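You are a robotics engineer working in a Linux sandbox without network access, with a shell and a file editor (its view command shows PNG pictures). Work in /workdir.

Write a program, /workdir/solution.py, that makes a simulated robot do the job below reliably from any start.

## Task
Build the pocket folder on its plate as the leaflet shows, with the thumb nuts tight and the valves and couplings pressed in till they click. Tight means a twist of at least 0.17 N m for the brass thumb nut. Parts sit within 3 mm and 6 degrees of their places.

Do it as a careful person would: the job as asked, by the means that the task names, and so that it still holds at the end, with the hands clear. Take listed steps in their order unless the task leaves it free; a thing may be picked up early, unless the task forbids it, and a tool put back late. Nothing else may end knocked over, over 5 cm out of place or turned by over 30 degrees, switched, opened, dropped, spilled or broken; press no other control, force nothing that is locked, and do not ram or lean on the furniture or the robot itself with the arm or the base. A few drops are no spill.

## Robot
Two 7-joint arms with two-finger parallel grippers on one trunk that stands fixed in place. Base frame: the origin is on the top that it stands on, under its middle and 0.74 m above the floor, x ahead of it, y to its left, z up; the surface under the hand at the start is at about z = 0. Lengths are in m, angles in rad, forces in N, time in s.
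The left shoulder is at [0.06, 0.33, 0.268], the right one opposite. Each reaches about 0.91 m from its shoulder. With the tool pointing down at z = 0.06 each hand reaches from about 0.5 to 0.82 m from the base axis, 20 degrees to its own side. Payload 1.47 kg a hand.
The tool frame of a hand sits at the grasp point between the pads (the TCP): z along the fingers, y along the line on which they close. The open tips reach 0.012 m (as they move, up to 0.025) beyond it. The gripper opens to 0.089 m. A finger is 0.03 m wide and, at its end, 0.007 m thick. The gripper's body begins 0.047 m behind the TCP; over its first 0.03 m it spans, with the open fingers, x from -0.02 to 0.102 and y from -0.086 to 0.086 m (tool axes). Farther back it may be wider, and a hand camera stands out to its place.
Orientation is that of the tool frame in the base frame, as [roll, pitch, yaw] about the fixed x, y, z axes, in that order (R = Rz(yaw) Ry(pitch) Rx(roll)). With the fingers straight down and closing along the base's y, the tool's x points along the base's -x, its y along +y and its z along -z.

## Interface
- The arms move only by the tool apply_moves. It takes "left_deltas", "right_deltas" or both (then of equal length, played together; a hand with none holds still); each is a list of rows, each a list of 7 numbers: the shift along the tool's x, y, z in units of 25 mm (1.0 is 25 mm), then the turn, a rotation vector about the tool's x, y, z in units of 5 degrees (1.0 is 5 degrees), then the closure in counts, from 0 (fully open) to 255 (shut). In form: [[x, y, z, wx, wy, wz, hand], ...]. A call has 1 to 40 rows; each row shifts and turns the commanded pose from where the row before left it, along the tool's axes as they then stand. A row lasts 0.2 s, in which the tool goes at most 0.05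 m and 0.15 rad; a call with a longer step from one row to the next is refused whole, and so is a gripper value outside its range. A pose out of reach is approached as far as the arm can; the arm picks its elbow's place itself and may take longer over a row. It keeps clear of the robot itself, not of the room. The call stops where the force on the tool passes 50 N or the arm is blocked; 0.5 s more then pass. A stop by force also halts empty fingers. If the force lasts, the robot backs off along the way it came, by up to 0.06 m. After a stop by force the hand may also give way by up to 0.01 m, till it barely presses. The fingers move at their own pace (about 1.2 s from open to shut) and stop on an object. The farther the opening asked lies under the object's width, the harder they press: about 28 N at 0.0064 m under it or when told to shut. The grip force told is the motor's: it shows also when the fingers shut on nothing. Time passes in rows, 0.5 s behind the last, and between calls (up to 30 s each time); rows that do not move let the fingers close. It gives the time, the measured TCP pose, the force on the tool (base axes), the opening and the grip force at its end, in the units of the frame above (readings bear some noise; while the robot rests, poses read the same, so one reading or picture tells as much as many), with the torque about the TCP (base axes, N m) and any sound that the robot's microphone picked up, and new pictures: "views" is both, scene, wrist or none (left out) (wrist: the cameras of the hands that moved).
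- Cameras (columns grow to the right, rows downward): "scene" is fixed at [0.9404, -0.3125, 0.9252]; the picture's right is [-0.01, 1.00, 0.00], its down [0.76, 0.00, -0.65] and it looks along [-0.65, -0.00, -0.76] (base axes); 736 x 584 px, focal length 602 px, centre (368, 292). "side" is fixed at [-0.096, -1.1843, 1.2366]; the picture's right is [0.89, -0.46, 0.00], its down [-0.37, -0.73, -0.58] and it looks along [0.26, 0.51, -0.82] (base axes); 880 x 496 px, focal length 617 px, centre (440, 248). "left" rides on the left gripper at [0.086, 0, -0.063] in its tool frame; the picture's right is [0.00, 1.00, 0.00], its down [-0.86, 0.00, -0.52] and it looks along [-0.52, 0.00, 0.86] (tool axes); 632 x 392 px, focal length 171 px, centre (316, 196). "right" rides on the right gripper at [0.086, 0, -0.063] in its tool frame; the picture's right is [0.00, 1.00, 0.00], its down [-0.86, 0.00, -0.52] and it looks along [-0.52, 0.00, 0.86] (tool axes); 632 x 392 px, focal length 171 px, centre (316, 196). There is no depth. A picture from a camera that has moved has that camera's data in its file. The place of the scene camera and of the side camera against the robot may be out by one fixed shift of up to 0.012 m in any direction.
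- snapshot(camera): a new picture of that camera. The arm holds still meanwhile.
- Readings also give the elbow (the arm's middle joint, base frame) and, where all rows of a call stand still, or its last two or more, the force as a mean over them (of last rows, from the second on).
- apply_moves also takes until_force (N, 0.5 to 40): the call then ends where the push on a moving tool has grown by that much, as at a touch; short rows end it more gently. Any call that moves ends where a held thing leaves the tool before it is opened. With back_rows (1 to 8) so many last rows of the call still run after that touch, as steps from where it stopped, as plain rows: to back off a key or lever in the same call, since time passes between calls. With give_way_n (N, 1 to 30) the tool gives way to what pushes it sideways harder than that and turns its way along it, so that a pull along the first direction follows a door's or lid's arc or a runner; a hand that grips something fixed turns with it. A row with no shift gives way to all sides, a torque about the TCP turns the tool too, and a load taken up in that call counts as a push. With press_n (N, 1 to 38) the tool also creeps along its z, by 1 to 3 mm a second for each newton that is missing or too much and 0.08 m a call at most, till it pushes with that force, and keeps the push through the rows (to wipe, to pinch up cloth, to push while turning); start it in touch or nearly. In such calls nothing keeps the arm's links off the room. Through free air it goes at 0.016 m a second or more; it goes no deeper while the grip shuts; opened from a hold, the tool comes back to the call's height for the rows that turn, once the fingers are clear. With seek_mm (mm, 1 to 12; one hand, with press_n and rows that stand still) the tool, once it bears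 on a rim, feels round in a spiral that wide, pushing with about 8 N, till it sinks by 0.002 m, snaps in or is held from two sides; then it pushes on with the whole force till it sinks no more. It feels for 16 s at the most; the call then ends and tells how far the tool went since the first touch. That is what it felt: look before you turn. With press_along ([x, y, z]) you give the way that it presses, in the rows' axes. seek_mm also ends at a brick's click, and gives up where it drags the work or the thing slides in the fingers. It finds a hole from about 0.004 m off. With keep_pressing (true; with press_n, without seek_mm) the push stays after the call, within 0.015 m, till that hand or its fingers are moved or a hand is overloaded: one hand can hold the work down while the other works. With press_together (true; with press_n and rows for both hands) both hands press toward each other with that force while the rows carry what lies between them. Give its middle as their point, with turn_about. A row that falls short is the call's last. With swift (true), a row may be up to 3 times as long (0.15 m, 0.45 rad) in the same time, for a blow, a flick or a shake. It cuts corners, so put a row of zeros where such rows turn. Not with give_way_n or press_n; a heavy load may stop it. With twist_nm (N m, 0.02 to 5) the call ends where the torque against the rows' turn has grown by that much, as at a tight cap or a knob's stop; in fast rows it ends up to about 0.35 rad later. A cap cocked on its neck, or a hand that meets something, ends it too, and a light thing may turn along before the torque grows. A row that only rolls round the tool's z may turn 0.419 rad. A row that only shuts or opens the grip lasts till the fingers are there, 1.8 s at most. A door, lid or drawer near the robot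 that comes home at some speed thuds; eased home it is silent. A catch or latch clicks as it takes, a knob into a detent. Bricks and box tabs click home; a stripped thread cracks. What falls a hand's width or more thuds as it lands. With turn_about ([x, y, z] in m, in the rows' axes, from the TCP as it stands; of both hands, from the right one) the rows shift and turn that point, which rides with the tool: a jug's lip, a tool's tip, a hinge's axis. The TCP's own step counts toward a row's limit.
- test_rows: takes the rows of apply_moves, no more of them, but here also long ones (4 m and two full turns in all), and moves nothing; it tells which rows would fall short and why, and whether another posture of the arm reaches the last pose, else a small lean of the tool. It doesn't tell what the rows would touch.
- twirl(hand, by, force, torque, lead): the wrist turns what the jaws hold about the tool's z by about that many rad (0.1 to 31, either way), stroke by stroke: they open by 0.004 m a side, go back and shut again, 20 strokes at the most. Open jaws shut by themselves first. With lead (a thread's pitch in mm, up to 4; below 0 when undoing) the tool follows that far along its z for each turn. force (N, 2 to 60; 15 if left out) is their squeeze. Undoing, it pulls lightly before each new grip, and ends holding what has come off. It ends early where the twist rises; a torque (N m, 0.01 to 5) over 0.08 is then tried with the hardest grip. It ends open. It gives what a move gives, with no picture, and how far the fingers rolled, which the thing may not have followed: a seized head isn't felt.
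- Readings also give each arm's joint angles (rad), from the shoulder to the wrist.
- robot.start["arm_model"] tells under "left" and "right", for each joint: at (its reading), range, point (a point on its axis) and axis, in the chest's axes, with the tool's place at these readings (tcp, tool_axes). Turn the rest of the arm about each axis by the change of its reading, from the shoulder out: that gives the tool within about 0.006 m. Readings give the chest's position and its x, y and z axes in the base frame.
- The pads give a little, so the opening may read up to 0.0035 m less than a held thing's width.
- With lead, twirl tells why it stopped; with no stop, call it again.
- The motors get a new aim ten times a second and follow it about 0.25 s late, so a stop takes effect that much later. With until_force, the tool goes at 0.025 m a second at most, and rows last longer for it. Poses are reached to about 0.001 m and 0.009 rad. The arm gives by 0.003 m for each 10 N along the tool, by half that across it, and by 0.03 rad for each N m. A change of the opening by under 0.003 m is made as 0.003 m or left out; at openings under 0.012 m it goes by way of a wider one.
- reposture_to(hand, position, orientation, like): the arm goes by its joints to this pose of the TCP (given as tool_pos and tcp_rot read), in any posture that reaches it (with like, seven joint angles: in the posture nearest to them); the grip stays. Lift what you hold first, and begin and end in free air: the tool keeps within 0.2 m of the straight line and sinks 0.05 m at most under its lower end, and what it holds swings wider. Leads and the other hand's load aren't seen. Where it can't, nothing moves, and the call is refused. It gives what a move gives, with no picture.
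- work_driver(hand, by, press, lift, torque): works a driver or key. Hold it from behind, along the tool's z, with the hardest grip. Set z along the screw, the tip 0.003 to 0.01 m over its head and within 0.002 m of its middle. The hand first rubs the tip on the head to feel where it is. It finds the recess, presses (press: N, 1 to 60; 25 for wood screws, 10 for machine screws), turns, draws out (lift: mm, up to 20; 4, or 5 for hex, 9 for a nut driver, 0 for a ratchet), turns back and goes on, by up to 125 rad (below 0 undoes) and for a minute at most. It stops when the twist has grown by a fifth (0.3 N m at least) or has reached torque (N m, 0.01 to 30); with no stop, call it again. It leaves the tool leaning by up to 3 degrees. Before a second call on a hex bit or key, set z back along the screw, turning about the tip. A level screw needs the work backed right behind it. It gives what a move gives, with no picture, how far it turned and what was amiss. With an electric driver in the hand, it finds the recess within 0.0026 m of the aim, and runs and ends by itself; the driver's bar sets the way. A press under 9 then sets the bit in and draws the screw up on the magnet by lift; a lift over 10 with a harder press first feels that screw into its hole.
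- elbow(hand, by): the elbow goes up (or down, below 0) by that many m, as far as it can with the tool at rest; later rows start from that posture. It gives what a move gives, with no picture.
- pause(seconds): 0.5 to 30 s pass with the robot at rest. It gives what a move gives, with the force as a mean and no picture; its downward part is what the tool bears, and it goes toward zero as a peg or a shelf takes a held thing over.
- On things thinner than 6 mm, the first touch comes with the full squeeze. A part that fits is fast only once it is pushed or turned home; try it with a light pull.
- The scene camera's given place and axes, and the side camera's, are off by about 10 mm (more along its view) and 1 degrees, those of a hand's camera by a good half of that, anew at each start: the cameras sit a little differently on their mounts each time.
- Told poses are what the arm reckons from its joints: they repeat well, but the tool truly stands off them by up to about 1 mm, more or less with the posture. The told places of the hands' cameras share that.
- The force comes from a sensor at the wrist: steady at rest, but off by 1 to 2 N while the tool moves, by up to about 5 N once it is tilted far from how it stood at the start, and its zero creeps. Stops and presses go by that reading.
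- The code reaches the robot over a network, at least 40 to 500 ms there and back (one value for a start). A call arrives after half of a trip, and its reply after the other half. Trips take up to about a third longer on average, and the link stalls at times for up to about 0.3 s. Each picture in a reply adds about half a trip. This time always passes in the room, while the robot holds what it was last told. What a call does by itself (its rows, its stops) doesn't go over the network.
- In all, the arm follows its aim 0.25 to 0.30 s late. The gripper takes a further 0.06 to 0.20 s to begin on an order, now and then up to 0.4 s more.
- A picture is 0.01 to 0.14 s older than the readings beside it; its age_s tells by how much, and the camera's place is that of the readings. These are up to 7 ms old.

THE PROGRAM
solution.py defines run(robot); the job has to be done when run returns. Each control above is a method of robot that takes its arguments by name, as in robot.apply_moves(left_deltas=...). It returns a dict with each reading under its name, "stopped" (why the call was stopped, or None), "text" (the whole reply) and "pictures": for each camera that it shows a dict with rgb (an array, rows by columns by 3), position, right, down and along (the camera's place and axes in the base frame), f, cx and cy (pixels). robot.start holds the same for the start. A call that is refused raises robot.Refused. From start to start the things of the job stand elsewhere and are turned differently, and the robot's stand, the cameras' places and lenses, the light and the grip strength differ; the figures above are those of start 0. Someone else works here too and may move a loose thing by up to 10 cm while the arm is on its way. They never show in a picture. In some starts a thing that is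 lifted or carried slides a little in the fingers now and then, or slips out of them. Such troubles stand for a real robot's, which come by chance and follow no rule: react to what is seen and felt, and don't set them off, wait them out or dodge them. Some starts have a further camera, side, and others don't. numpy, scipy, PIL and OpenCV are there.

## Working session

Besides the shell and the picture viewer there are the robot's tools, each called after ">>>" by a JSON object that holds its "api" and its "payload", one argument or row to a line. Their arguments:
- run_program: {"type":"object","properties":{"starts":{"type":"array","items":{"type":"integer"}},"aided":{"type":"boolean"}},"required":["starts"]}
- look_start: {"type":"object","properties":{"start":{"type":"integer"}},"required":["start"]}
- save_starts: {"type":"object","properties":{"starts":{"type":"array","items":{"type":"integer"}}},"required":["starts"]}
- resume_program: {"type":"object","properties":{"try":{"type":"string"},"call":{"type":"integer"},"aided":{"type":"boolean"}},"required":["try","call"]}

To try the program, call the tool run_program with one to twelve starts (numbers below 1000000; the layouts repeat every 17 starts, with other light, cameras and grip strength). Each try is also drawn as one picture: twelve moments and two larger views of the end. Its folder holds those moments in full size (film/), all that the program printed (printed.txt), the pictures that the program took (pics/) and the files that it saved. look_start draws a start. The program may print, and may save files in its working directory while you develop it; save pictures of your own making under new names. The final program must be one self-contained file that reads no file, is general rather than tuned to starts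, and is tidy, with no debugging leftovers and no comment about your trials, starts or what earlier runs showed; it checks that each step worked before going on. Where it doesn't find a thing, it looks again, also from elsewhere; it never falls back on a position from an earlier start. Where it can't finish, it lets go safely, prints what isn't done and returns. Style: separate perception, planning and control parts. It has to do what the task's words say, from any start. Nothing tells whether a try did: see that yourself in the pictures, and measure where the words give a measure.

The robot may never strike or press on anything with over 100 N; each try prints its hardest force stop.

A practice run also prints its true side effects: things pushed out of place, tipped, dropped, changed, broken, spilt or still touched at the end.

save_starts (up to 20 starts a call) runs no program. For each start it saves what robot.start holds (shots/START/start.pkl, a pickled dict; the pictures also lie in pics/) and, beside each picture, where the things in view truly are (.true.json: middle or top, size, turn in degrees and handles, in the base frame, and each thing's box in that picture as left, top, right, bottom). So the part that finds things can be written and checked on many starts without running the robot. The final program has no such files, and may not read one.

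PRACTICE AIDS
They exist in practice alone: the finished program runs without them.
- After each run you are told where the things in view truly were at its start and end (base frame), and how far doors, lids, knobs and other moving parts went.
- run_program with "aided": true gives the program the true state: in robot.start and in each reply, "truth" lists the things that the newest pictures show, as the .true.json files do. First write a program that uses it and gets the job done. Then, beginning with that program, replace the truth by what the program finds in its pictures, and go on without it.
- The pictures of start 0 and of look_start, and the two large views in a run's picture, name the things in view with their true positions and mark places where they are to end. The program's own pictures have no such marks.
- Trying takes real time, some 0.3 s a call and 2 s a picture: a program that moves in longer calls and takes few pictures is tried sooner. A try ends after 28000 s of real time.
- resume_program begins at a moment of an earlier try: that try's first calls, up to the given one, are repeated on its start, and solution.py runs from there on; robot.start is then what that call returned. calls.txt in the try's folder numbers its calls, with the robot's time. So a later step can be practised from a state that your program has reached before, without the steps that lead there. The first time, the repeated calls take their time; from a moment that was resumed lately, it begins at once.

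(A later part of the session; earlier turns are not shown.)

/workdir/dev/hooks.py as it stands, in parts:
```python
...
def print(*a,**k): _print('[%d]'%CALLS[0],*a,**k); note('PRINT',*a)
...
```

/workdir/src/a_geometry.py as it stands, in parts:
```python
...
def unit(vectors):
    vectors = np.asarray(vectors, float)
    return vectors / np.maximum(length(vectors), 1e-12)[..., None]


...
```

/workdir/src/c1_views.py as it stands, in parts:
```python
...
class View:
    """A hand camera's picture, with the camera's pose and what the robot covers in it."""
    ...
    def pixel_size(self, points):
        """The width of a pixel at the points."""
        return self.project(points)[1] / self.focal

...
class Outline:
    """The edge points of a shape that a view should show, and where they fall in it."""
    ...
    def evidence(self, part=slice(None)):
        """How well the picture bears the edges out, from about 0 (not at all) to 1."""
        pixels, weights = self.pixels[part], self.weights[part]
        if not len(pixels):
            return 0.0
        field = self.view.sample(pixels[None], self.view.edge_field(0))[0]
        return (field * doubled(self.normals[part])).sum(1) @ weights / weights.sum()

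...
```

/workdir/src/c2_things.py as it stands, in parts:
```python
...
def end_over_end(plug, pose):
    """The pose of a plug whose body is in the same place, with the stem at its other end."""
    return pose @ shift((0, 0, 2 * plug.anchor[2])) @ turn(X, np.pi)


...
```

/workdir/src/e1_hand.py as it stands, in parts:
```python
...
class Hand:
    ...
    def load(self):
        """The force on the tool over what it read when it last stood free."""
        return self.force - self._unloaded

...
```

```bash
cd /workdir && cat dev/hooks.py dev/lib.py dev/drops.py dev/rl.py dev/lg.sh dev/ed.py dev/spies.py dev/t23.py dev/t25.py dev/t27.py
```

```text
# development only: logs calls and views
exec(open('/workdir/dev/lib.py').read())
import traceback,inspect,shutil
LOG=dict(views=[],marks=[]); CALLS=[int(os.environ.get('CALL0',0))]; T0=time.time(); OUT=open('log.txt','w',buffering=1)
shutil.copytree('/workdir/src','src_used',dirs_exist_ok=True)
_print=print
def note(*a): _print(*a,file=OUT)
def print(*a,**k): _print('[%d]'%CALLS[0],*a,**k); note('PRINT',*a)
def who():
    f=sys._getframe(2); names=[]
    while f and len(names)<3:
        n=f.f_code.co_name
        if f.f_code.co_filename.startswith('/workdir/src') and not n.startswith(('_play','_note','<','move','_follow','go_by','picture','view','action')): names.append(n)
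        f=f.f_back
    return '<'.join(names)
class Proxy:
    def __init__(s,r): s._r=r; s.start=r.start; s.Refused=r.Refused
    def __getattr__(s,n):
        f=getattr(s._r,n)
        def g(**k):
            CALLS[0]+=1
            try: o=f(**k)
            except s.Refused as e: CALLS[0]-=1; note(CALLS[0],'REFUSED',n,who(),str(e)[:30],np.round(k.get('position',0),3),np.round(k.get('like',0),2)); LOG.setdefault('refused',[]).append((k,RIGS[-1].postures,RIGS[-1].hands[k.get('hand','left')].opening)); raise
            side=k.get('hand') or k.get('camera') or ('left' if 'left_deltas' in k else 'right')
            if 'truth' in o and o['truth']: LOG['truth']=o['truth']
            if n=='test_rows': return o
            if n=='snapshot': note(CALLS[0],'snap',side,who(),'view',len(LOG['views'])); return o
            extra=[l for l in o['text'].split('\n') if not l.startswith(('left_','right_','chest','clock','stops so far','hardest press')) and 'joints allow' not in l]
            note('%d %.0fs %s %s %s'%(CALLS[0],o['clock'],side[0],n[:5],who()),np.round(np.array(o[side+'_tool_pos'])*1000,1),'F',o[side+'_contact_force'],'T',o[side+'_torque'],'w',o[side+'_grip_width'],*[e[:200] for e in extra],*(['q',o[side+'_joint angles']] if n[:5]=='repos' or 'roll' in who() else []))
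            LOG['clock']=o['clock']
            return o
        return g
_view=Rig.view; _init=View.__init__
def init(s,picture,tool,opening,balls,correction):
    _init(s,picture,tool,opening,balls,correction); p=dict(picture); p['rgb']=cv2.imencode('.png',picture['rgb'])[1]; s.raw=dict(call=CALLS[0],picture=p,tool=tool,opening=opening,balls=balls)
View.__init__=init
def view(s,hand):
    v=_view(s,hand); v.raw.update(side=hand.side,tag=who(),held=hand.held and (hand.held.kind.name,hand.held.pose.copy()),state=state(s),truth=LOG.get('truth'),joints=s.postures); LOG['views'].append(v.raw); return v
Rig.view=view
def state(rig):
    sc=rig.scene; return dict(plate=sc.plate and sc.plate.pose,leaflet=sc.leaflet and sc.leaflet.pose,loose=[(t.kind.name,t.pose,t.evidence,t.pixel,t.support) for t in sc.loose],fitted=[(t.kind.name,t.pose) for t in sc.fitted],corr={k:h.correction for k,h in rig.hands.items()},ground=np.array(sc.ground))
RIGS=[]; _rinit=Rig.__init__
def rinit(s,robot): _rinit(s,robot); RIGS.append(s)
Rig.__init__=rinit
def spy(owner,name,show):
    f=owner[name] if isinstance(owner,dict) else inspect.getattr_static(owner,name); static=isinstance(f,staticmethod); f=f.__func__ if static else f
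    def g(*a,**k):
        t=time.process_time(); r=f(*a,**k)
        try: note('   #',name,show(r,*a),*(['cpu %.1f'%(time.process_time()-t)] if time.process_time()-t>1 else []))
        except Exception as e: note('   # spy',name,repr(e))
        return r
    if isinstance(owner,dict): owner[name]=g
    else: setattr(owner,name,staticmethod(g) if static else g)
def six(a,b): return np.round(untwist(inverse(a)@b)/[MM,MM,MM,DEG,DEG,DEG],1)
def tdesc(p): return 'None' if not p else '%s %s c%.1f tilt%.0f op%.0f at %s'%(p.thing.kind.name,p.station.side,p.cost,np.degrees(np.arcsin(p.station.approach.pose[2,0])),(p.station.approach.opening-p.grip.width)/MM,np.round(p.thing.middle,3))
exec(open('/workdir/dev/spies.py').read())
def dump(robot):
    sys.stdout.flush()
    LOG['start']={k:v for k,v in robot.start.items() if k!='pictures'}; LOG['end']=state(RIGS[-1]); LOG['mount']={k:h.mount for k,h in RIGS[-1].hands.items()}
    pickle.dump(LOG,open('log.pkl','wb')); print('fitted %d, clock %.0f cpu %.0f real %.0f views %d'%(len(LOG['end']['fitted']),LOG.get('clock',0),time.process_time(),time.time()-T0,len(LOG['views'])))
def logged(job):
    def run(robot):
        try: job(Proxy(robot))
        except Exception: print(traceback.format_exc()[-400:])
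        finally: dump(robot)
    return run
def devjob(order):
    def job(robot):
        rig=Rig(robot); f=Fitter(rig); rig.find_fixtures(); rig.search(KINDS,rig.scene.plate.middle); done={}
        for name,kind,base,seat in order:
            try:
                if base is None or base in done:
                    done[name]=f.fit(kind,done[base] if base else rig.scene.plate,seat)
                    if kind is NUT: f.tighten(done[name])
            except (Setback,Hopeless) as e:
                print('STOP',name,e); return
        for h in rig.hands.values(): rig.park(h)
    return logged(job)
ORDER=[('t',TEMPLATE,None,TEMPLATE_SEAT)]+[('b%d'%i,k,None,BAR_SEATS[i]) for k,i in ((LONG_BAR,0),(LONG_BAR,3),(SHORT_BAR,1),(SHORT_BAR,2))]+[('c%d'%i,CYLINDER,None,s) for i,s in enumerate(CYLINDER_SEATS)]+[('n%d'%i,NUT,None,s@NUT_SEAT) for i,s in enumerate(CYLINDER_SEATS)]+[('v%d'%i,VALVE,'c%d'%i,VALVE_SEAT) for i in range(4)]+[('m',MANIFOLD,None,MANIFOLD_SEAT),('r',RED_COUPLING,'m',RED_SEAT),('g',GREEN_COUPLING,'m',GREEN_SEAT)]
def only(*names): return devjob([o for o in ORDER if o[0] in names])
KN={k.name:k for k in KINDS}
def resumed(folder,call,body):
    """Rebuilds the rig as it was at a call of an earlier try, then runs body(rig,fitter)."""
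    CALLS[0]=call
    def job(robot):
        L=pickle.load(open('/workdir/runs/%s/log.pkl'%folder,'rb')); st=[v['state'] for v in L['views'] if v['call']<=call][-1]; held=[v['held'] for v in L['views'] if v['call']<=call][-1]
        start={**L['start'],**robot.start}; start['arm_model']=L['start']['arm_model']; start['pictures']={}
        for s in SIDES:
            c=frame(Rotation.from_euler('xyz',start[s+'_tcp_rot']).as_matrix(),start[s+'_tool_pos'])@L['mount'][s]
            start['pictures'][s]=dict(right=c[:3,0],down=c[:3,1],along=c[:3,2],position=c[:3,3])
        robot.start=start; rig=Rig(robot); sc=rig.scene
        sc.plate=Body(PLATE,st['plate']); rig.planner.choose_parking(); sc.leaflet=Body(LEAFLET,st['leaflet'])
        sc.loose=[Thing(KN[n],*r) for n,*r in st['loose']]; sc.fitted=[Thing(KN[n],T) for n,T in st['fitted']]; sc.ground=list(st['ground'])
        for s,h in rig.hands.items(): h.correction=st['corr'][s]
        rig.active=max(SIDES,key=lambda s:np.abs(rig.postures[s]-rig.planner.parked[s]).max()); h=rig.hands[rig.active]
        if held and start[h.side+'_gripper_force']>8 and h.opening>0.005: h.held=Thing(KN[held[0]],held[1]); h.held_width=h.opening; h.asked=h.opening-h.SQUEEZE
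        body(rig,Fitter(rig))
    return logged(job)
import glob,pickle,sys,time,json,os
for _f in sorted(glob.glob('/workdir/src/*.py')): exec(compile(open(_f).read(),_f,'exec'))
from PIL import Image
np.set_printoptions(precision=4,suppress=True,linewidth=200)
def save(a,p): Image.fromarray(np.clip(a,0,255).astype(np.uint8)).save(p)
def tile(ims,n):
    ims=list(ims)
    while len(ims)%n: ims.append(ims[0]*0)
    return np.vstack([np.hstack(ims[i:i+n]) for i in range(0,len(ims),n)])
# development only: drops parts on purpose and photographs how they land
TN={'air cylinder':CYLINDER,'air manifold':MANIFOLD,'brass thumb nut':NUT,'long folding bar':LONG_BAR,'pocket template':TEMPLATE,'short folding bar':SHORT_BAR,'throttle valve':VALVE}
def dropjob(robot):
    rig=Rig(robot); f=Fitter(rig); sc=rig.scene; rig.find_fixtures(); rig.search(KINDS,sc.plate.middle,enough=1)
    rnd=np.random.default_rng(int(abs(sc.plate.pose[0,3])*1e6)); LOG['drops']=[]
    order=[CYLINDER,LONG_BAR,NUT,MANIFOLD,SHORT_BAR,VALVE,RED_COUPLING,CYLINDER,NUT,SHORT_BAR,GREEN_COUPLING,TEMPLATE]
    dropped=[]
    for kind in order:
        try:
            things=[t for t in sc.sure(kind) if t not in dropped]
            poses=next(rig.planner.resting_poses(kind)); tr=things and rig.planner.transfer(things,poses,rig.postures,2)
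            if not tr: continue
            hand=f._take(tr); p0=place_of(hand.pose); before=[dict(t) for t in LOG.get('truth',[])]
            to=(sc.plate.middle-p0)*(1,1,0); mode=rnd.choice(['still','move','plate'],p=[.25,.45,.3])
            if mode=='plate':
                g=shift(to+rnd.uniform(-.1,.1,3)*(1,1,0)+0.01*Z)@hand.pose; sp=rig.planner.space(hand.side,hand.opening,sc.obstacles(),hand.held.boxes)
                js=[j for y in (0,.7,-.7,1.5,-1.5) for _,j in itertools.islice(sp.postures(shift(place_of(g))@turn(Z,y)@frame(g[:3,:3]),hand.joints),1)]
                if js: rig.travel(hand,js)
            if mode!='still': hand.move(raised(hand.aim,0.012)@twist(np.r_[0,0,0,rnd.normal(size=2)*0.3,0]))
            step=(unit(to) if mode=='move' else unit(rnd.normal(size=3)*(1,1,0)))*(0 if mode=='still' else rnd.uniform(0.005,0.02))
            row=np.r_[step@hand.aim[:3,:3]/0.025,0,0,0]; shut=255*(1-hand.asked/FULL_OPENING); op=hand.held_width+3*MM; hand.held=None; hand.asked=op
            r=robot.apply_moves(**{hand.side+'_deltas':[[*row,shut]]+[[*row,255*(1-op/FULL_OPENING)]]*4}); hand._note(r)
            spot=place_of(hand.pose)*(1,1,0); rig.lift(hand,0.1); first=len(LOG['views'])
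            v=rig.look_at(spot,0.2)
            name=[n for n,k in TN.items() if k is kind]; t=None
            if name:
                new=[t for t in LOG['truth'] if t['name']==name[0] and all(length(np.array(t['centre'][:2])-o.middle[:2])>0.025 for o in sc.loose if o.kind is kind)]
                t=min(new,key=lambda t:length(np.array(t['centre'])-spot)) if new else None; at=t and np.array(t['centre'])
            elif v:
                grid=TableGrid(2*MM,10*MM,spot[:2]-.25,spot[:2]+.25); s=patches(*v.from_above(grid),grid,kind.tones[0]); s=s[~sc.leaflet.hides(v.eye,s)] if len(s) else s; at=s[0] if len(s) else None
            if at is not None and at[2]>-0.05:
                y0=heading(rig.hands[rig.active].pose[:3,0])
                for k in range(3): rig.look(rig.active,at,0.135,y0+(120*k+np.array([0,-25,25]))*DEG,np.array([10,0,25])*DEG)
                sc.loose.append(Body(Shape().block(*(np.array([-1,1,-1,1,-.7,.7])*kind.shape.radius/MM*0.8)).done(),shift(at))); b=sc.loose[-1]; b.kind=None; b.evidence=b.pixel=b.support=0
                sc.feet.append(sc.loose.pop())
            LOG['drops'].append(dict(kind=kind.name,mode=mode,spot=spot,at=at,truth=t,views=(first,len(LOG['views']))))
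            note('DROP',kind.name,mode,np.round(spot,3),None if at is None else np.round(at-spot,3),t and (t['tilt'],t['foot_top_z']))
        except (Setback,Hopeless) as e:
            note('PRINT',e); f.recover()
# loads run logs
exec(open('/workdir/dev/data.py').read())
KN={k.name:k for k in KINDS}
def rundir(n,s=None): return sorted(glob.glob('/workdir/runs/%03d_start%s'%(n,'*' if s is None else s)))[0]
def runlog(d):
    L=pickle.load(open(d+'/log.pkl','rb')); V=[]
    for r in L['views']:
        if r['picture']['rgb'].ndim<3: r['picture']['rgb']=cv2.imdecode(r['picture']['rgb'],1)
        v=View(r['picture'],r['tool'],r['opening'],r['balls'],L['end']['corr'][r['side']]); v.__dict__.update(side=r['side'],tag=r['tag'],call=r['call'],held=r['held'],state=r['state'],truth=r.get('truth'),joints=r.get('joints')); V.append(v)
    return L,V
def scene_of(L,st):
    arms={s:Linkage(s,L['start']) for s in SIDES}; sc=Scene([a.shoulder for a in arms.values()])
    sc.plate=Body(PLATE,st['plate']); sc.leaflet=Body(LEAFLET,st['leaflet'])
    sc.loose=[Thing(KN[n],*r) for n,*r in st['loose']]; sc.fitted=[Thing(KN[n],T) for n,T in st['fitted']]; sc.ground=list(st['ground'])
    for t in sc.loose: t.inspected=True
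    return sc,arms
#!/bin/bash
# lg.sh run start fromcall tocall ; T=1 keeps torques
awk -v a=${3:-0} -v b=${4:-99999} '$1 ~ /^[0-9]+$/ {c=$1} c>=a && c<=b' runs/$(printf %03d $1)_start$2/log.txt | sed -E -e 's/<fit<job//; s/<job<run//; s/; the commanded pose.*//; s/apply //; s/, /,/g; s/ \((left|right) hand\)//; s/the force on the tool changed by as much as was asked/touch/; s/<_install//; s/ +/ /g' | if [ -z "$T" ]; then sed -e 's/ T \[[^]]*\]//'; else cat; fi | cut -c1-${W:-170}
def sub(path, old, new, count=1):
    path='/workdir/src/'+path if '/' not in path else path
    s=open(path).read(); assert old in s, (path, old); open(path,'w').write(s.replace(old,new,count))
def between(path, start, end, new):
    path='/workdir/src/'+path if '/' not in path else path
    s=open(path).read(); a=s.index(start); b=len(s) if end is None else s.index(end,a+1); open(path,'w').write(s[:a]+new+s[b:])
G=globals()
spy(Fitter,'_plan',lambda r,s,kind,goals: ('RELAY ' if r.goals is not goals else '')+tdesc(r))
spy(Fitter,'_lower',lambda r,hand,goal:'height %.1f off %s'%(r/MM,six(goal,hand.load_pose)))
spy(Planner,'turnings',lambda r,*a:[(s.side,round(s.cost,1),round(x,1)) for s,x in r[:3]])
spy(Scene,'confirm',lambda r,s,view,thing:'%s ev %.2f sup %.0f %s'%(r,Outline(view,thing.shape,thing.pose).evidence(),thing.support,np.round(thing.middle,4)))
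spy(G,'measure_in_hand',lambda r,view,held:'ev %.2f (was %.2f) moved %s'%(r[0],Outline(view,held.shape,view.tool@held.pose).evidence(),np.round(untwist(r[1]@inverse(held.pose))/[MM,MM,MM,DEG,DEG,DEG],1)))
spy(G,'measure_seated',lambda r,view,body,others:'ev %.2f %s'%(Outline(view,body.shape,r,others).evidence(),six(body.pose,r)))
spy(G,'stands_at',lambda r,view,thing,*a:'%s %s'%(thing.kind.name,r))
spy(Rig,'search',lambda r,s,*a:'%s lacks %s'%(r,[(k.name,s.scene.wanted(k)-len(s.scene.sure(k))) for k in KINDS if len(s.scene.sure(k))<s.scene.wanted(k)]))
spy(Hand,'push',lambda r,s,f,low:'%s height %.1f'%(r,(s.pose[2,3]-low)/MM-2.5))
spy(Rig,'inspect',lambda r,s,t:'%s %s sup %.0f px %.2f ev %.2f %s'%(t.kind.name,np.round(t.middle,3),t.support,t.pixel/MM,t.evidence,'' if t in s.scene.loose else 'GONE'))
spy(Fitter,'_find_hole',lambda r,s,hand,goal:'%s off %s'%(r,six(goal,hand.load_pose)))
exec(open('/workdir/dev/rl.py').read())
def drops():
    for d in sorted(glob.glob('/workdir/runs/030_*')):
        L,V=runlog(d)
        for i,D in enumerate(L['drops']):
            if D['at'] is not None and D["views"][1]>D["views"][0]: yield d[-2:]+'.%d'%i,L,D,V[D['views'][0]:D['views'][1]]
if __name__=='__main__':
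    ims=[]
    for n,L,D,V in drops():
        k=KN[D['kind']]; im=zoom(V[0],[],D['at'],max(0.06,2.4*k.shape.radius),130); cv2.putText(im,n,(2,12),0,0.4,(255,0,0),1); ims.append((KINDS.index(k),n,im))
    save(tile([i[2] for i in sorted(ims,key=lambda i:i[:2])],14),'/workdir/pics/a.png')
exec(open('/workdir/dev/t23.py').read().split("if __name__")[0])
part=int(sys.argv[1]); out=[]
for j,(n,L,D,V) in enumerate(drops()):
    if j%2!=part: continue
    k=KN[D['kind']]; v=V[0]; sc,_=scene_of(L,v.state); sc.loose=[t for t in sc.loose if t.support>6]
    if not v.shows(D['at']) or D['at'][2]>0.06: continue
    t=time.time(); S=strays(v,k,sc.plate,sc.bodies()); hit=[i for i,s in enumerate(S) if length(s.middle[:2]-D['at'][:2])<0.025]
    print(n,k.name[:5],' '.join(('*' if i in hit else '')+'%.2f'%s.evidence for i,s in enumerate(S)),'%.0fs'%(time.time()-t),end=' | ',flush=True)
exec(open('/workdir/dev/t23.py').read().split("if __name__")[0])
ims=[]
for j,(n,L,D,V) in enumerate(drops()):
    if len(V)<3 or D['at'][2]>0.06: continue
    k=KN[D['kind']]; sc,_=scene_of(L,V[0].state); sc.loose=[t for t in sc.loose if t.support>6]
    t=time.time(); T=examine(V[1:],k,D['at']+(0.006,-0.005,0.004),sc.plate,sc.bodies())
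    print(n,k.name,len(V)-1,'ev %.2f lean %.0f floor %.1f'%(T.evidence,T.lean/DEG,T.floor/MM),D['truth']['tilt'],D['truth']['foot_top_z'],'%.0fs'%(time.time()-t))
    ims.append(zoom(V[1],[(k.shape,T.pose)],D['at'],2.4*k.shape.radius,260))
save(tile(ims,6),'/workdir/pics/a.png')
```

```bash
cd /workdir && cp -r src bak/src6 && cat dev/t30.py dev/data.py && grep -h "_find_hole" runs/029_*/log.txt runs/028_*/log.txt | grep '#' | cut -c1-80 | head -40; grep -n "rests" bak/src5/b_models.py
```

```text
exec(open('/workdir/dev/rl.py').read())
D=[]
for a,d,n,P in pickle.load(open('/workdir/data/couplings.pkl','rb')):
    v=View.__new__(View); v.__dict__.update(d)
    if v.pixel_size(P[:3,3])<0.9*MM: v.colours=v.colours.astype(np.float32); D.append((v,P))
D=D[::2]
def model(R=8.7,H=19.8,rs=3.75,ls=11,rn=4.7,g0=25,g1=26.3,rg=3.7,g2=28,top=32,rt=3.9,w0=0.5,w1=0.5,wb=0.3):
    s=Shape(1.2); n=dict(corners=16)
    s.lathe([(rs-.85,-ls),(rs,1-ls)],rims=(0,None),**n).lathe([(rs,1-ls),(rs,0)],rims=(None,None),**n)
    s.lathe([(R,0),(R,H)],corners=24,rims=(wb,wb))
    s.lathe([(rn,H),(rn,g0)],rims=(None,w0 or None),**n).lathe([(rn,g0),(rg,g1)],rims=(None,w1 or None),**n).lathe([(rg,g1),(rn,g2)],rims=(None,None),**n).lathe([(rn,g2),(rt,top)],rims=(None,0),**n)
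    return s.done()
def score(p,both=False):
    s=model(**p); E=[]
    for v,P in D:
        e=Outline(v,s,fit([v],s,P,reaches=(2,1.5))).evidence()
        E.append((e,e-Outline(v,s,fit([v],s,end_over_end(RED_COUPLING,P),reaches=(2,1.5))).evidence()) if both else e)
    return np.percentile(E,[5,15,50],axis=0).T.round(2) if both else np.mean(E)
p=dict(R=8.7,H=19.8,rs=3.75,ls=11,rn=4.7,g0=25,g1=26.3,rg=3.7,g2=28,top=32,rt=3.9); best=score(p); print(len(D),best,score(p,1))
for it in range(2):
  for k in p:
    for d in (1,-1):
        while 1:
            q={**p,k:round(p[k]+d*(0.15 if k[0] in 'Rr' else 0.3),2)}; s=score(q)
            if s>best+2e-4: p,best=q,s
            else: break
print(p,best,score(p,1))
for w in (dict(w0=0),dict(w1=0),dict(w0=0,w1=0),dict(wb=1)): print(w,score({**p,**w},1))
exec(open('/workdir/dev/lib.py').read())
def load(k):
    L=pickle.load(open(f'/workdir/data/{k}.pkl','rb')); arms={s:Linkage(s,L['start']) for s in ('left','right')}
    views=[]
    for s in L['shots']:
        c=s['cam']
        if c=='scene': continue
        rd=s['rd']; tool=frame(Rotation.from_euler('xyz',rd[c+'_tcp_rot']).as_matrix(),rd[c+'_tool_pos'])
        balls=[MAST_BALLS]
        for side,a in arms.items():
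            b=arm_balls(a,np.array(rd[side+'_joint angles'])*a.signs)
            balls.append(b if side!=c else b[:len(BALL_LINK)][BALL_LINK<5])
        v=View(s['pic'],tool,rd[c+'_grip_width'],np.vstack(balls),np.eye(4)); v.side=c; v.tag=s['tag']; views.append(v)
    return L,views
def draw(v,items,scale=1,col=(255,0,255)):
    im=cv2.resize(v.colours.astype(np.uint8),None,fx=scale,fy=scale,interpolation=cv2.INTER_CUBIC)
    for shape,T in items:
        for x,y in Outline(v,shape,T).pixels*scale-.5: cv2.circle(im,(int(x*16),int(y*16)),12,col,-1,cv2.LINE_AA,4)
    return im
def zoom(v,items,C,size,n=400,col=(255,0,255)):
    C=np.array(C); a=unit(C-v.eye); up=Z if abs(a[2])<0.97 else v.pose[:3,1]; r=unit(np.cross(a,up)); d=np.cross(a,r)
    g=(np.arange(n)+.5)/n*size-size/2; im=np.clip(v.sample(v.project(C+g[None,:,None]*r+g[:,None,None]*d)[0],method=cv2.INTER_CUBIC),0,255).astype(np.uint8).copy()
    D=length(C-v.eye)
    for shape,T in items:
        P=carry(T,Outline(v,shape,T).local)-v.eye
        for x,y in np.c_[P@r,P@d]/(P@a)[:,None]*D/size*n+n/2-.5:
            if 0<=x<n and 0<=y<n: cv2.circle(im,(int(x*16),int(y*16)),12,col,-1,cv2.LINE_AA,4)
    return im
def loadcal(k):
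    L,views=load(k); CAL=pickle.load(open('/workdir/data/cal.pkl','rb'))
    near='right' if CAL[k,'left'][1][1,3]<0 else 'left'
    for v in views: v.correct(CAL[k,v.side][0])
    return L,views,CAL[k,near][1],near
   # _find_hole True off [-1.   0.   7.   0.   0.  -0.1]
   # _find_hole True off [-1.6 -0.7  8.  -0.2  0.  -0.2]
   # _find_hole True off [ 0.2 -0.1  8.7 -0.3 -0.   0.1]
   # _find_hole True off [-0.1  0.5  7.9  0.2  0.   0.1]
   # _find_hole True off [ 0.5  0.2  9.5  0.   0.1 -0.1]
   # _find_hole True off [ 0.5 -0.4  8.9 -0.2  0.  -0.3]
   # _find_hole True off [-0.  -0.2  7.8  0.1 -0.2 -0.2]
   # _find_hole True off [ 1.8  0.2  8.9 -0.  -0.2  0. ]
   # _find_hole True off [ 0.7 -0.3  7.6 -0.  -0.3  0. ]
   # _find_hole True off [ 0.1 -0.2  9.3 -0.2 -0.1  0.1]
   # _find_hole True off [ 1.   0.1  7.5  0.  -0.  -0.1]
   # _find_hole True off [ 0.6 -0.3  6.3 -0.2 -0.3  0.2]
   # _find_hole True off [ 1.   1.1  9.9 -0.1 -0.4 -0. ]
   # _find_hole True off [-0.1  0.3  8.5 -0.  -0.2 -0. ]
   # _find_hole True off [ 0.   0.1  7.7  0.1 -0.  -0.1]
   # _find_hole True off [-0.4 -0.2  7.8  0.   0.2  0. ]
   # _find_hole True off [-0.1  0.4  8.5  0.2  0.1 -0.1]
   # _find_hole True off [ 0.1  0.   8.5  0.1  0.  -0. ]
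198:    rests: the ways in which it lies on a flat top.
203:    def __init__(self, name, count, shape, tones, core, sites=(), entry=0, rests=(UPRIGHT,),
209:        self.rests = []
210:        for rest in rests:
212:            self.rests.append(shift((-x, -y, -carry(rest, shape.corners)[:, 2].min())) @ rest)
```

View /workdir/start0/pics/000_scene.png

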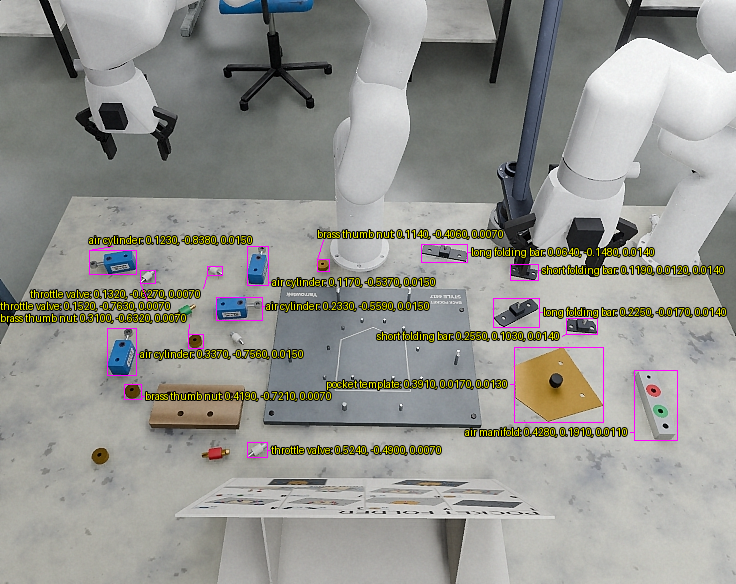

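```bash
cd /workdir && for s in 43 45 36; do grep -B2 -A5 "# _find_hole True" runs/029_start$s/log.txt | sed -E 's/ T \[[^]]*\]//; s/apply //; s/<[a-z_<]+//; s/ +/ /g' | cut -c1-90; done | head -75
```

```text
236 497s l touch [371.1 202.7 77.5] F [-0.2, -0.3, -0.8] w 0.0139 stopped in row 5 (left h
 # _lower height 7.9 off [-0.1 0.5 7.9 0.2 0. 0.1]
 # _find_hole True off [-0.1 0.5 7.9 0.2 0. 0.1]
237 498s l push [371.4 202.6 77.3] F [-0.1, -0.4, 2.7] w 0.0139
238 499s l push [371.5 202.5 77.2] F [-1.2, 0.2, 6.6] w 0.0139
239 500s l push [371. 202.5 76.2] F [0.3, -0.4, 6.2] w 0.0139
240 502s l push [371.2 202.7 75.5] F [-1.6, -1.1, 10.0] w 0.0139
241 503s l push [371.4 202.9 75. ] F [-0.6, 0.7, 13.6] w 0.0139
--
333 652s l touch [430. 120.7 75.2] F [0.3, 0.4, 0.2] w 0.0175 stopped in row 5 (left hand)
 # _lower height 9.5 off [ 0.5 0.2 9.5 0. 0.1 -0.1]
 # _find_hole True off [ 0.5 0.2 9.5 0. 0.1 -0.1]
334 654s l push [430. 120.2 74.3] F [1.4, -0.1, 2.6] w 0.0175
335 655s l push [430.1 120.2 74. ] F [-1.7, 0.4, 8.1] w 0.0175
336 656s l push [430.6 120.1 73.5] F [-1.6, -0.5, 9.7] w 0.0175
337 657s l push [430.2 120.5 73.1] F [-0.9, -1.0, 10.8] w 0.0175
338 658s l push [430. 120.6 71.3] F [0.4, -1.3, 9.9] w 0.0175
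--
412 777s l touch [429.4 80.5 74.4] F [0.0, -0.4, 0.0] w 0.0175 stopped in row 6 (left hand
 # _lower height 8.9 off [ 0.5 -0.4 8.9 -0.2 0. -0.3]
 # _find_hole True off [ 0.5 -0.4 8.9 -0.2 0. -0.3]
413 778s l push [429.2 80.7 74.5] F [0.3, -1.9, 2.9] w 0.0175
414 780s l push [429.2 80.6 74. ] F [-1.6, 0.0, 6.8] w 0.0175
415 781s l push [429.7 80.5 73.3] F [-2.2, 0.5, 8.8] w 0.0175
416 782s l push [429.7 80.6 71.6] F [-0.2, 1.0, 7.4] w 0.0175
417 783s l push [429.5 80.1 71.4] F [-0.2, 0.9, 8.2] w 0.0175
142 299s r touch [358.2 297.1 77.8] F [-1.6, -0.2, 1.3] w 0.0139 stopped in row 6 (right h
 # _lower height 7.6 off [ 0.7 -0.3 7.6 -0. -0.3 0. ]
 # _find_hole True off [ 0.7 -0.3 7.6 -0. -0.3 0. ]
143 301s r push [358.3 296.9 78. ] F [-1.7, -0.2, 3.4] w 0.0139
144 302s r push [358.3 297. 77.9] F [-2.4, -1.6, 6.2] w 0.0139
145 304s r push [358.7 297.1 77.3] F [-1.8, -2.1, 7.1] w 0.0139
146 305s r push [358.6 297.1 75.8] F [-2.2, -1.0, 6.8] w 0.0139
147 306s r push [358.5 297.1 75.8] F [-2.1, -1.1, 7.9] w 0.0139
--
220 438s l touch [428.7 219.3 73.9] F [0.5, 0.7, 0.3] w 0.0177 stopped in row 6 (left hand
 # _lower height 9.3 off [ 0.1 -0.2 9.3 -0.2 -0.1 0.1]
 # _find_hole True off [ 0.1 -0.2 9.3 -0.2 -0.1 0.1]
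221 440s l push [428.6 219.3 73.5] F [-0.7, 1.1, 4.0] w 0.0177
222 441s l push [428.7 219.2 72.8] F [-0.5, 1.7, 6.2] w 0.0177
223 443s l push [428.6 219.4 72.4] F [-1.4, 0.4, 8.1] w 0.0177
224 444s l push [428.7 219.5 71.9] F [-0.2, 0.1, 9.8] w 0.0177
225 446s l push [428.4 219.4 70.1] F [0.7, -0.5, 8.9] w 0.0177
--
296 573s l touch [461.8 165.9 73.4] F [1.1, 0.2, -1.6] w 0.0177 stopped in row 6 (left han
 # _lower height 7.5 off [ 1. 0.1 7.5 0. -0. -0.1]
 # _find_hole True off [ 1. 0.1 7.5 0. -0. -0.1]
297 575s l push [462.1 165.8 73.4] F [0.4, 0.5, 2.1] w 0.0177
298 576s l push [462.2 165.7 73.3] F [-0.8, 0.8, 4.6] w 0.0177
299 578s l push [462.4 165.7 71.6] F [0.2, 1.0, 5.8] w 0.0177
300 579s l push [462.6 165.7 71.1] F [1.9, 0.0, 5.4] w 0.0177
301 580s l push [462.3 165.9 71. ] F [2.7, -0.7, 8.9] w 0.0177
214 488s l touch [483.6 235.6 78.5] F [-0.3, 0.1, -1.0] w 0.0137 stopped in row 6 (left ha
 # _lower height 7.0 off [-1. 0. 7. 0. 0. -0.1]
 # _find_hole True off [-1. 0. 7. 0. 0. -0.1]
215 490s l push [483.8 235.7 77.9] F [-0.3, -0.1, 0.4] w 0.0137
216 491s l push [483.7 235.8 77.9] F [0.0, -1.0, 2.6] w 0.0137
217 492s l push [483.9 235.6 77.5] F [-2.0, -0.2, 7.3] w 0.0137
218 494s l push [484.3 235.6 76.9] F [-3.1, 0.0, 9.4] w 0.0137
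219 495s l push [484.4 235.4 76.4] F [-2.1, 0.5, 11.6] w 0.0137
--
279 598s r touch [459.2 135. 73.6] F [-0.6, -0.6, -1.0] w 0.0175 stopped in row 6 (right h
 # _lower height 8.0 off [-1.6 -0.7 8. -0.2 0. -0.2]
 # _find_hole True off [-1.6 -0.7 8. -0.2 0. -0.2]
280 599s r push [459.3 134.9 73.6] F [-0.5, -0.1, -0.6] w 0.0175
281 600s r push [459.3 135. 73.5] F [-1.6, -1.3, 3.5] w 0.0175
282 602s r push [459.2 135. 73.5] F [-0.8, -1.1, 4.6] w 0.0175
283 603s r push [459.7 134.7 71.9] F [-1.0, -1.3, 5.6] w 0.0175
284 605s r push [459.5 134.6 71.7] F [-0.5, -1.1, 7.1] w 0.0175
--
342 709s l touch [431.8 106.2 74.9] F [-0.7, -0.2, 0.0] w 0.0175 stopped in row 5 (left ha
 # _lower height 8.7 off [ 0.2 -0.1 8.7 -0.3 -0. 0.1]
 # _find_hole True off [ 0.2 -0.1 8.7 -0.3 -0. 0.1]
343 710s l push [432.1 106. 75.1] F [-1.1, 0.0, 2.9] w 0.0175
344 711s l push [432.1 105.9 75. ] F [-0.1, -0.4, 6.4] w 0.0175
```

```bash
cd /workdir && cat > dev/t31.py <<'E'
exec(open('/workdir/dev/rl.py').read())
R=[]
for a,d,n,P in pickle.load(open('/workdir/data/couplings.pkl','rb')):
    v=View.__new__(View); v.__dict__.update(d); v.colours=v.colours.astype(np.float32); s=RED_COUPLING.shape
    e=Outline(v,s,fit([v],s,P)).evidence(); f=Outline(v,s,fit([v],s,end_over_end(RED_COUPLING,P))).evidence()
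    R.append((v.pixel_size(P[:3,3])/MM,abs(unit(v.eye-P[:3,3])@P[:3,2]),e,e-f))
R=np.array(R)
for p0,p1 in ((0,.75),(.75,1),(1,1.4),(1.4,9)):
    for a0,a1 in ((0,.3),(.3,.5),(.5,.65),(.65,1)):
        r=R[(R[:,0]>p0)&(R[:,0]<=p1)&(R[:,1]>=a0)&(R[:,1]<a1)]
        if len(r): print(p0,a0,len(r),'ev',np.percentile(r[:,2],[0,50]).round(2),'margin',np.percentile(r[:,3],[0,10,50]).round(2))
E
OMP_NUM_THREADS=1 python dev/t31.py
```

```text
0 0 24 ev [0.25 0.67] margin [-0.02  0.11  0.16]
0 0.3 3 ev [0.61 0.64] margin [0.06 0.07 0.08]
0 0.5 4 ev [0.69 0.7 ] margin [0.07 0.07 0.08]
0 0.65 2 ev [0.65 0.66] margin [0. 0. 0.]
0.75 0 10 ev [0.51 0.58] margin [0.05 0.06 0.09]
0.75 0.3 17 ev [0.48 0.64] margin [0.02 0.03 0.09]
0.75 0.5 27 ev [0.56 0.66] margin [-0.02  0.03  0.08]
0.75 0.65 8 ev [0.65 0.73] margin [-0.03 -0.03  0.06]
1 0 7 ev [0.41 0.5 ] margin [0.02 0.02 0.05]
1 0.3 18 ev [0.49 0.61] margin [0.03 0.04 0.07]
1 0.5 11 ev [0.57 0.61] margin [-0.01  0.01  0.06]
1 0.65 11 ev [0.38 0.69] margin [-0.06 -0.05 -0.03]
```

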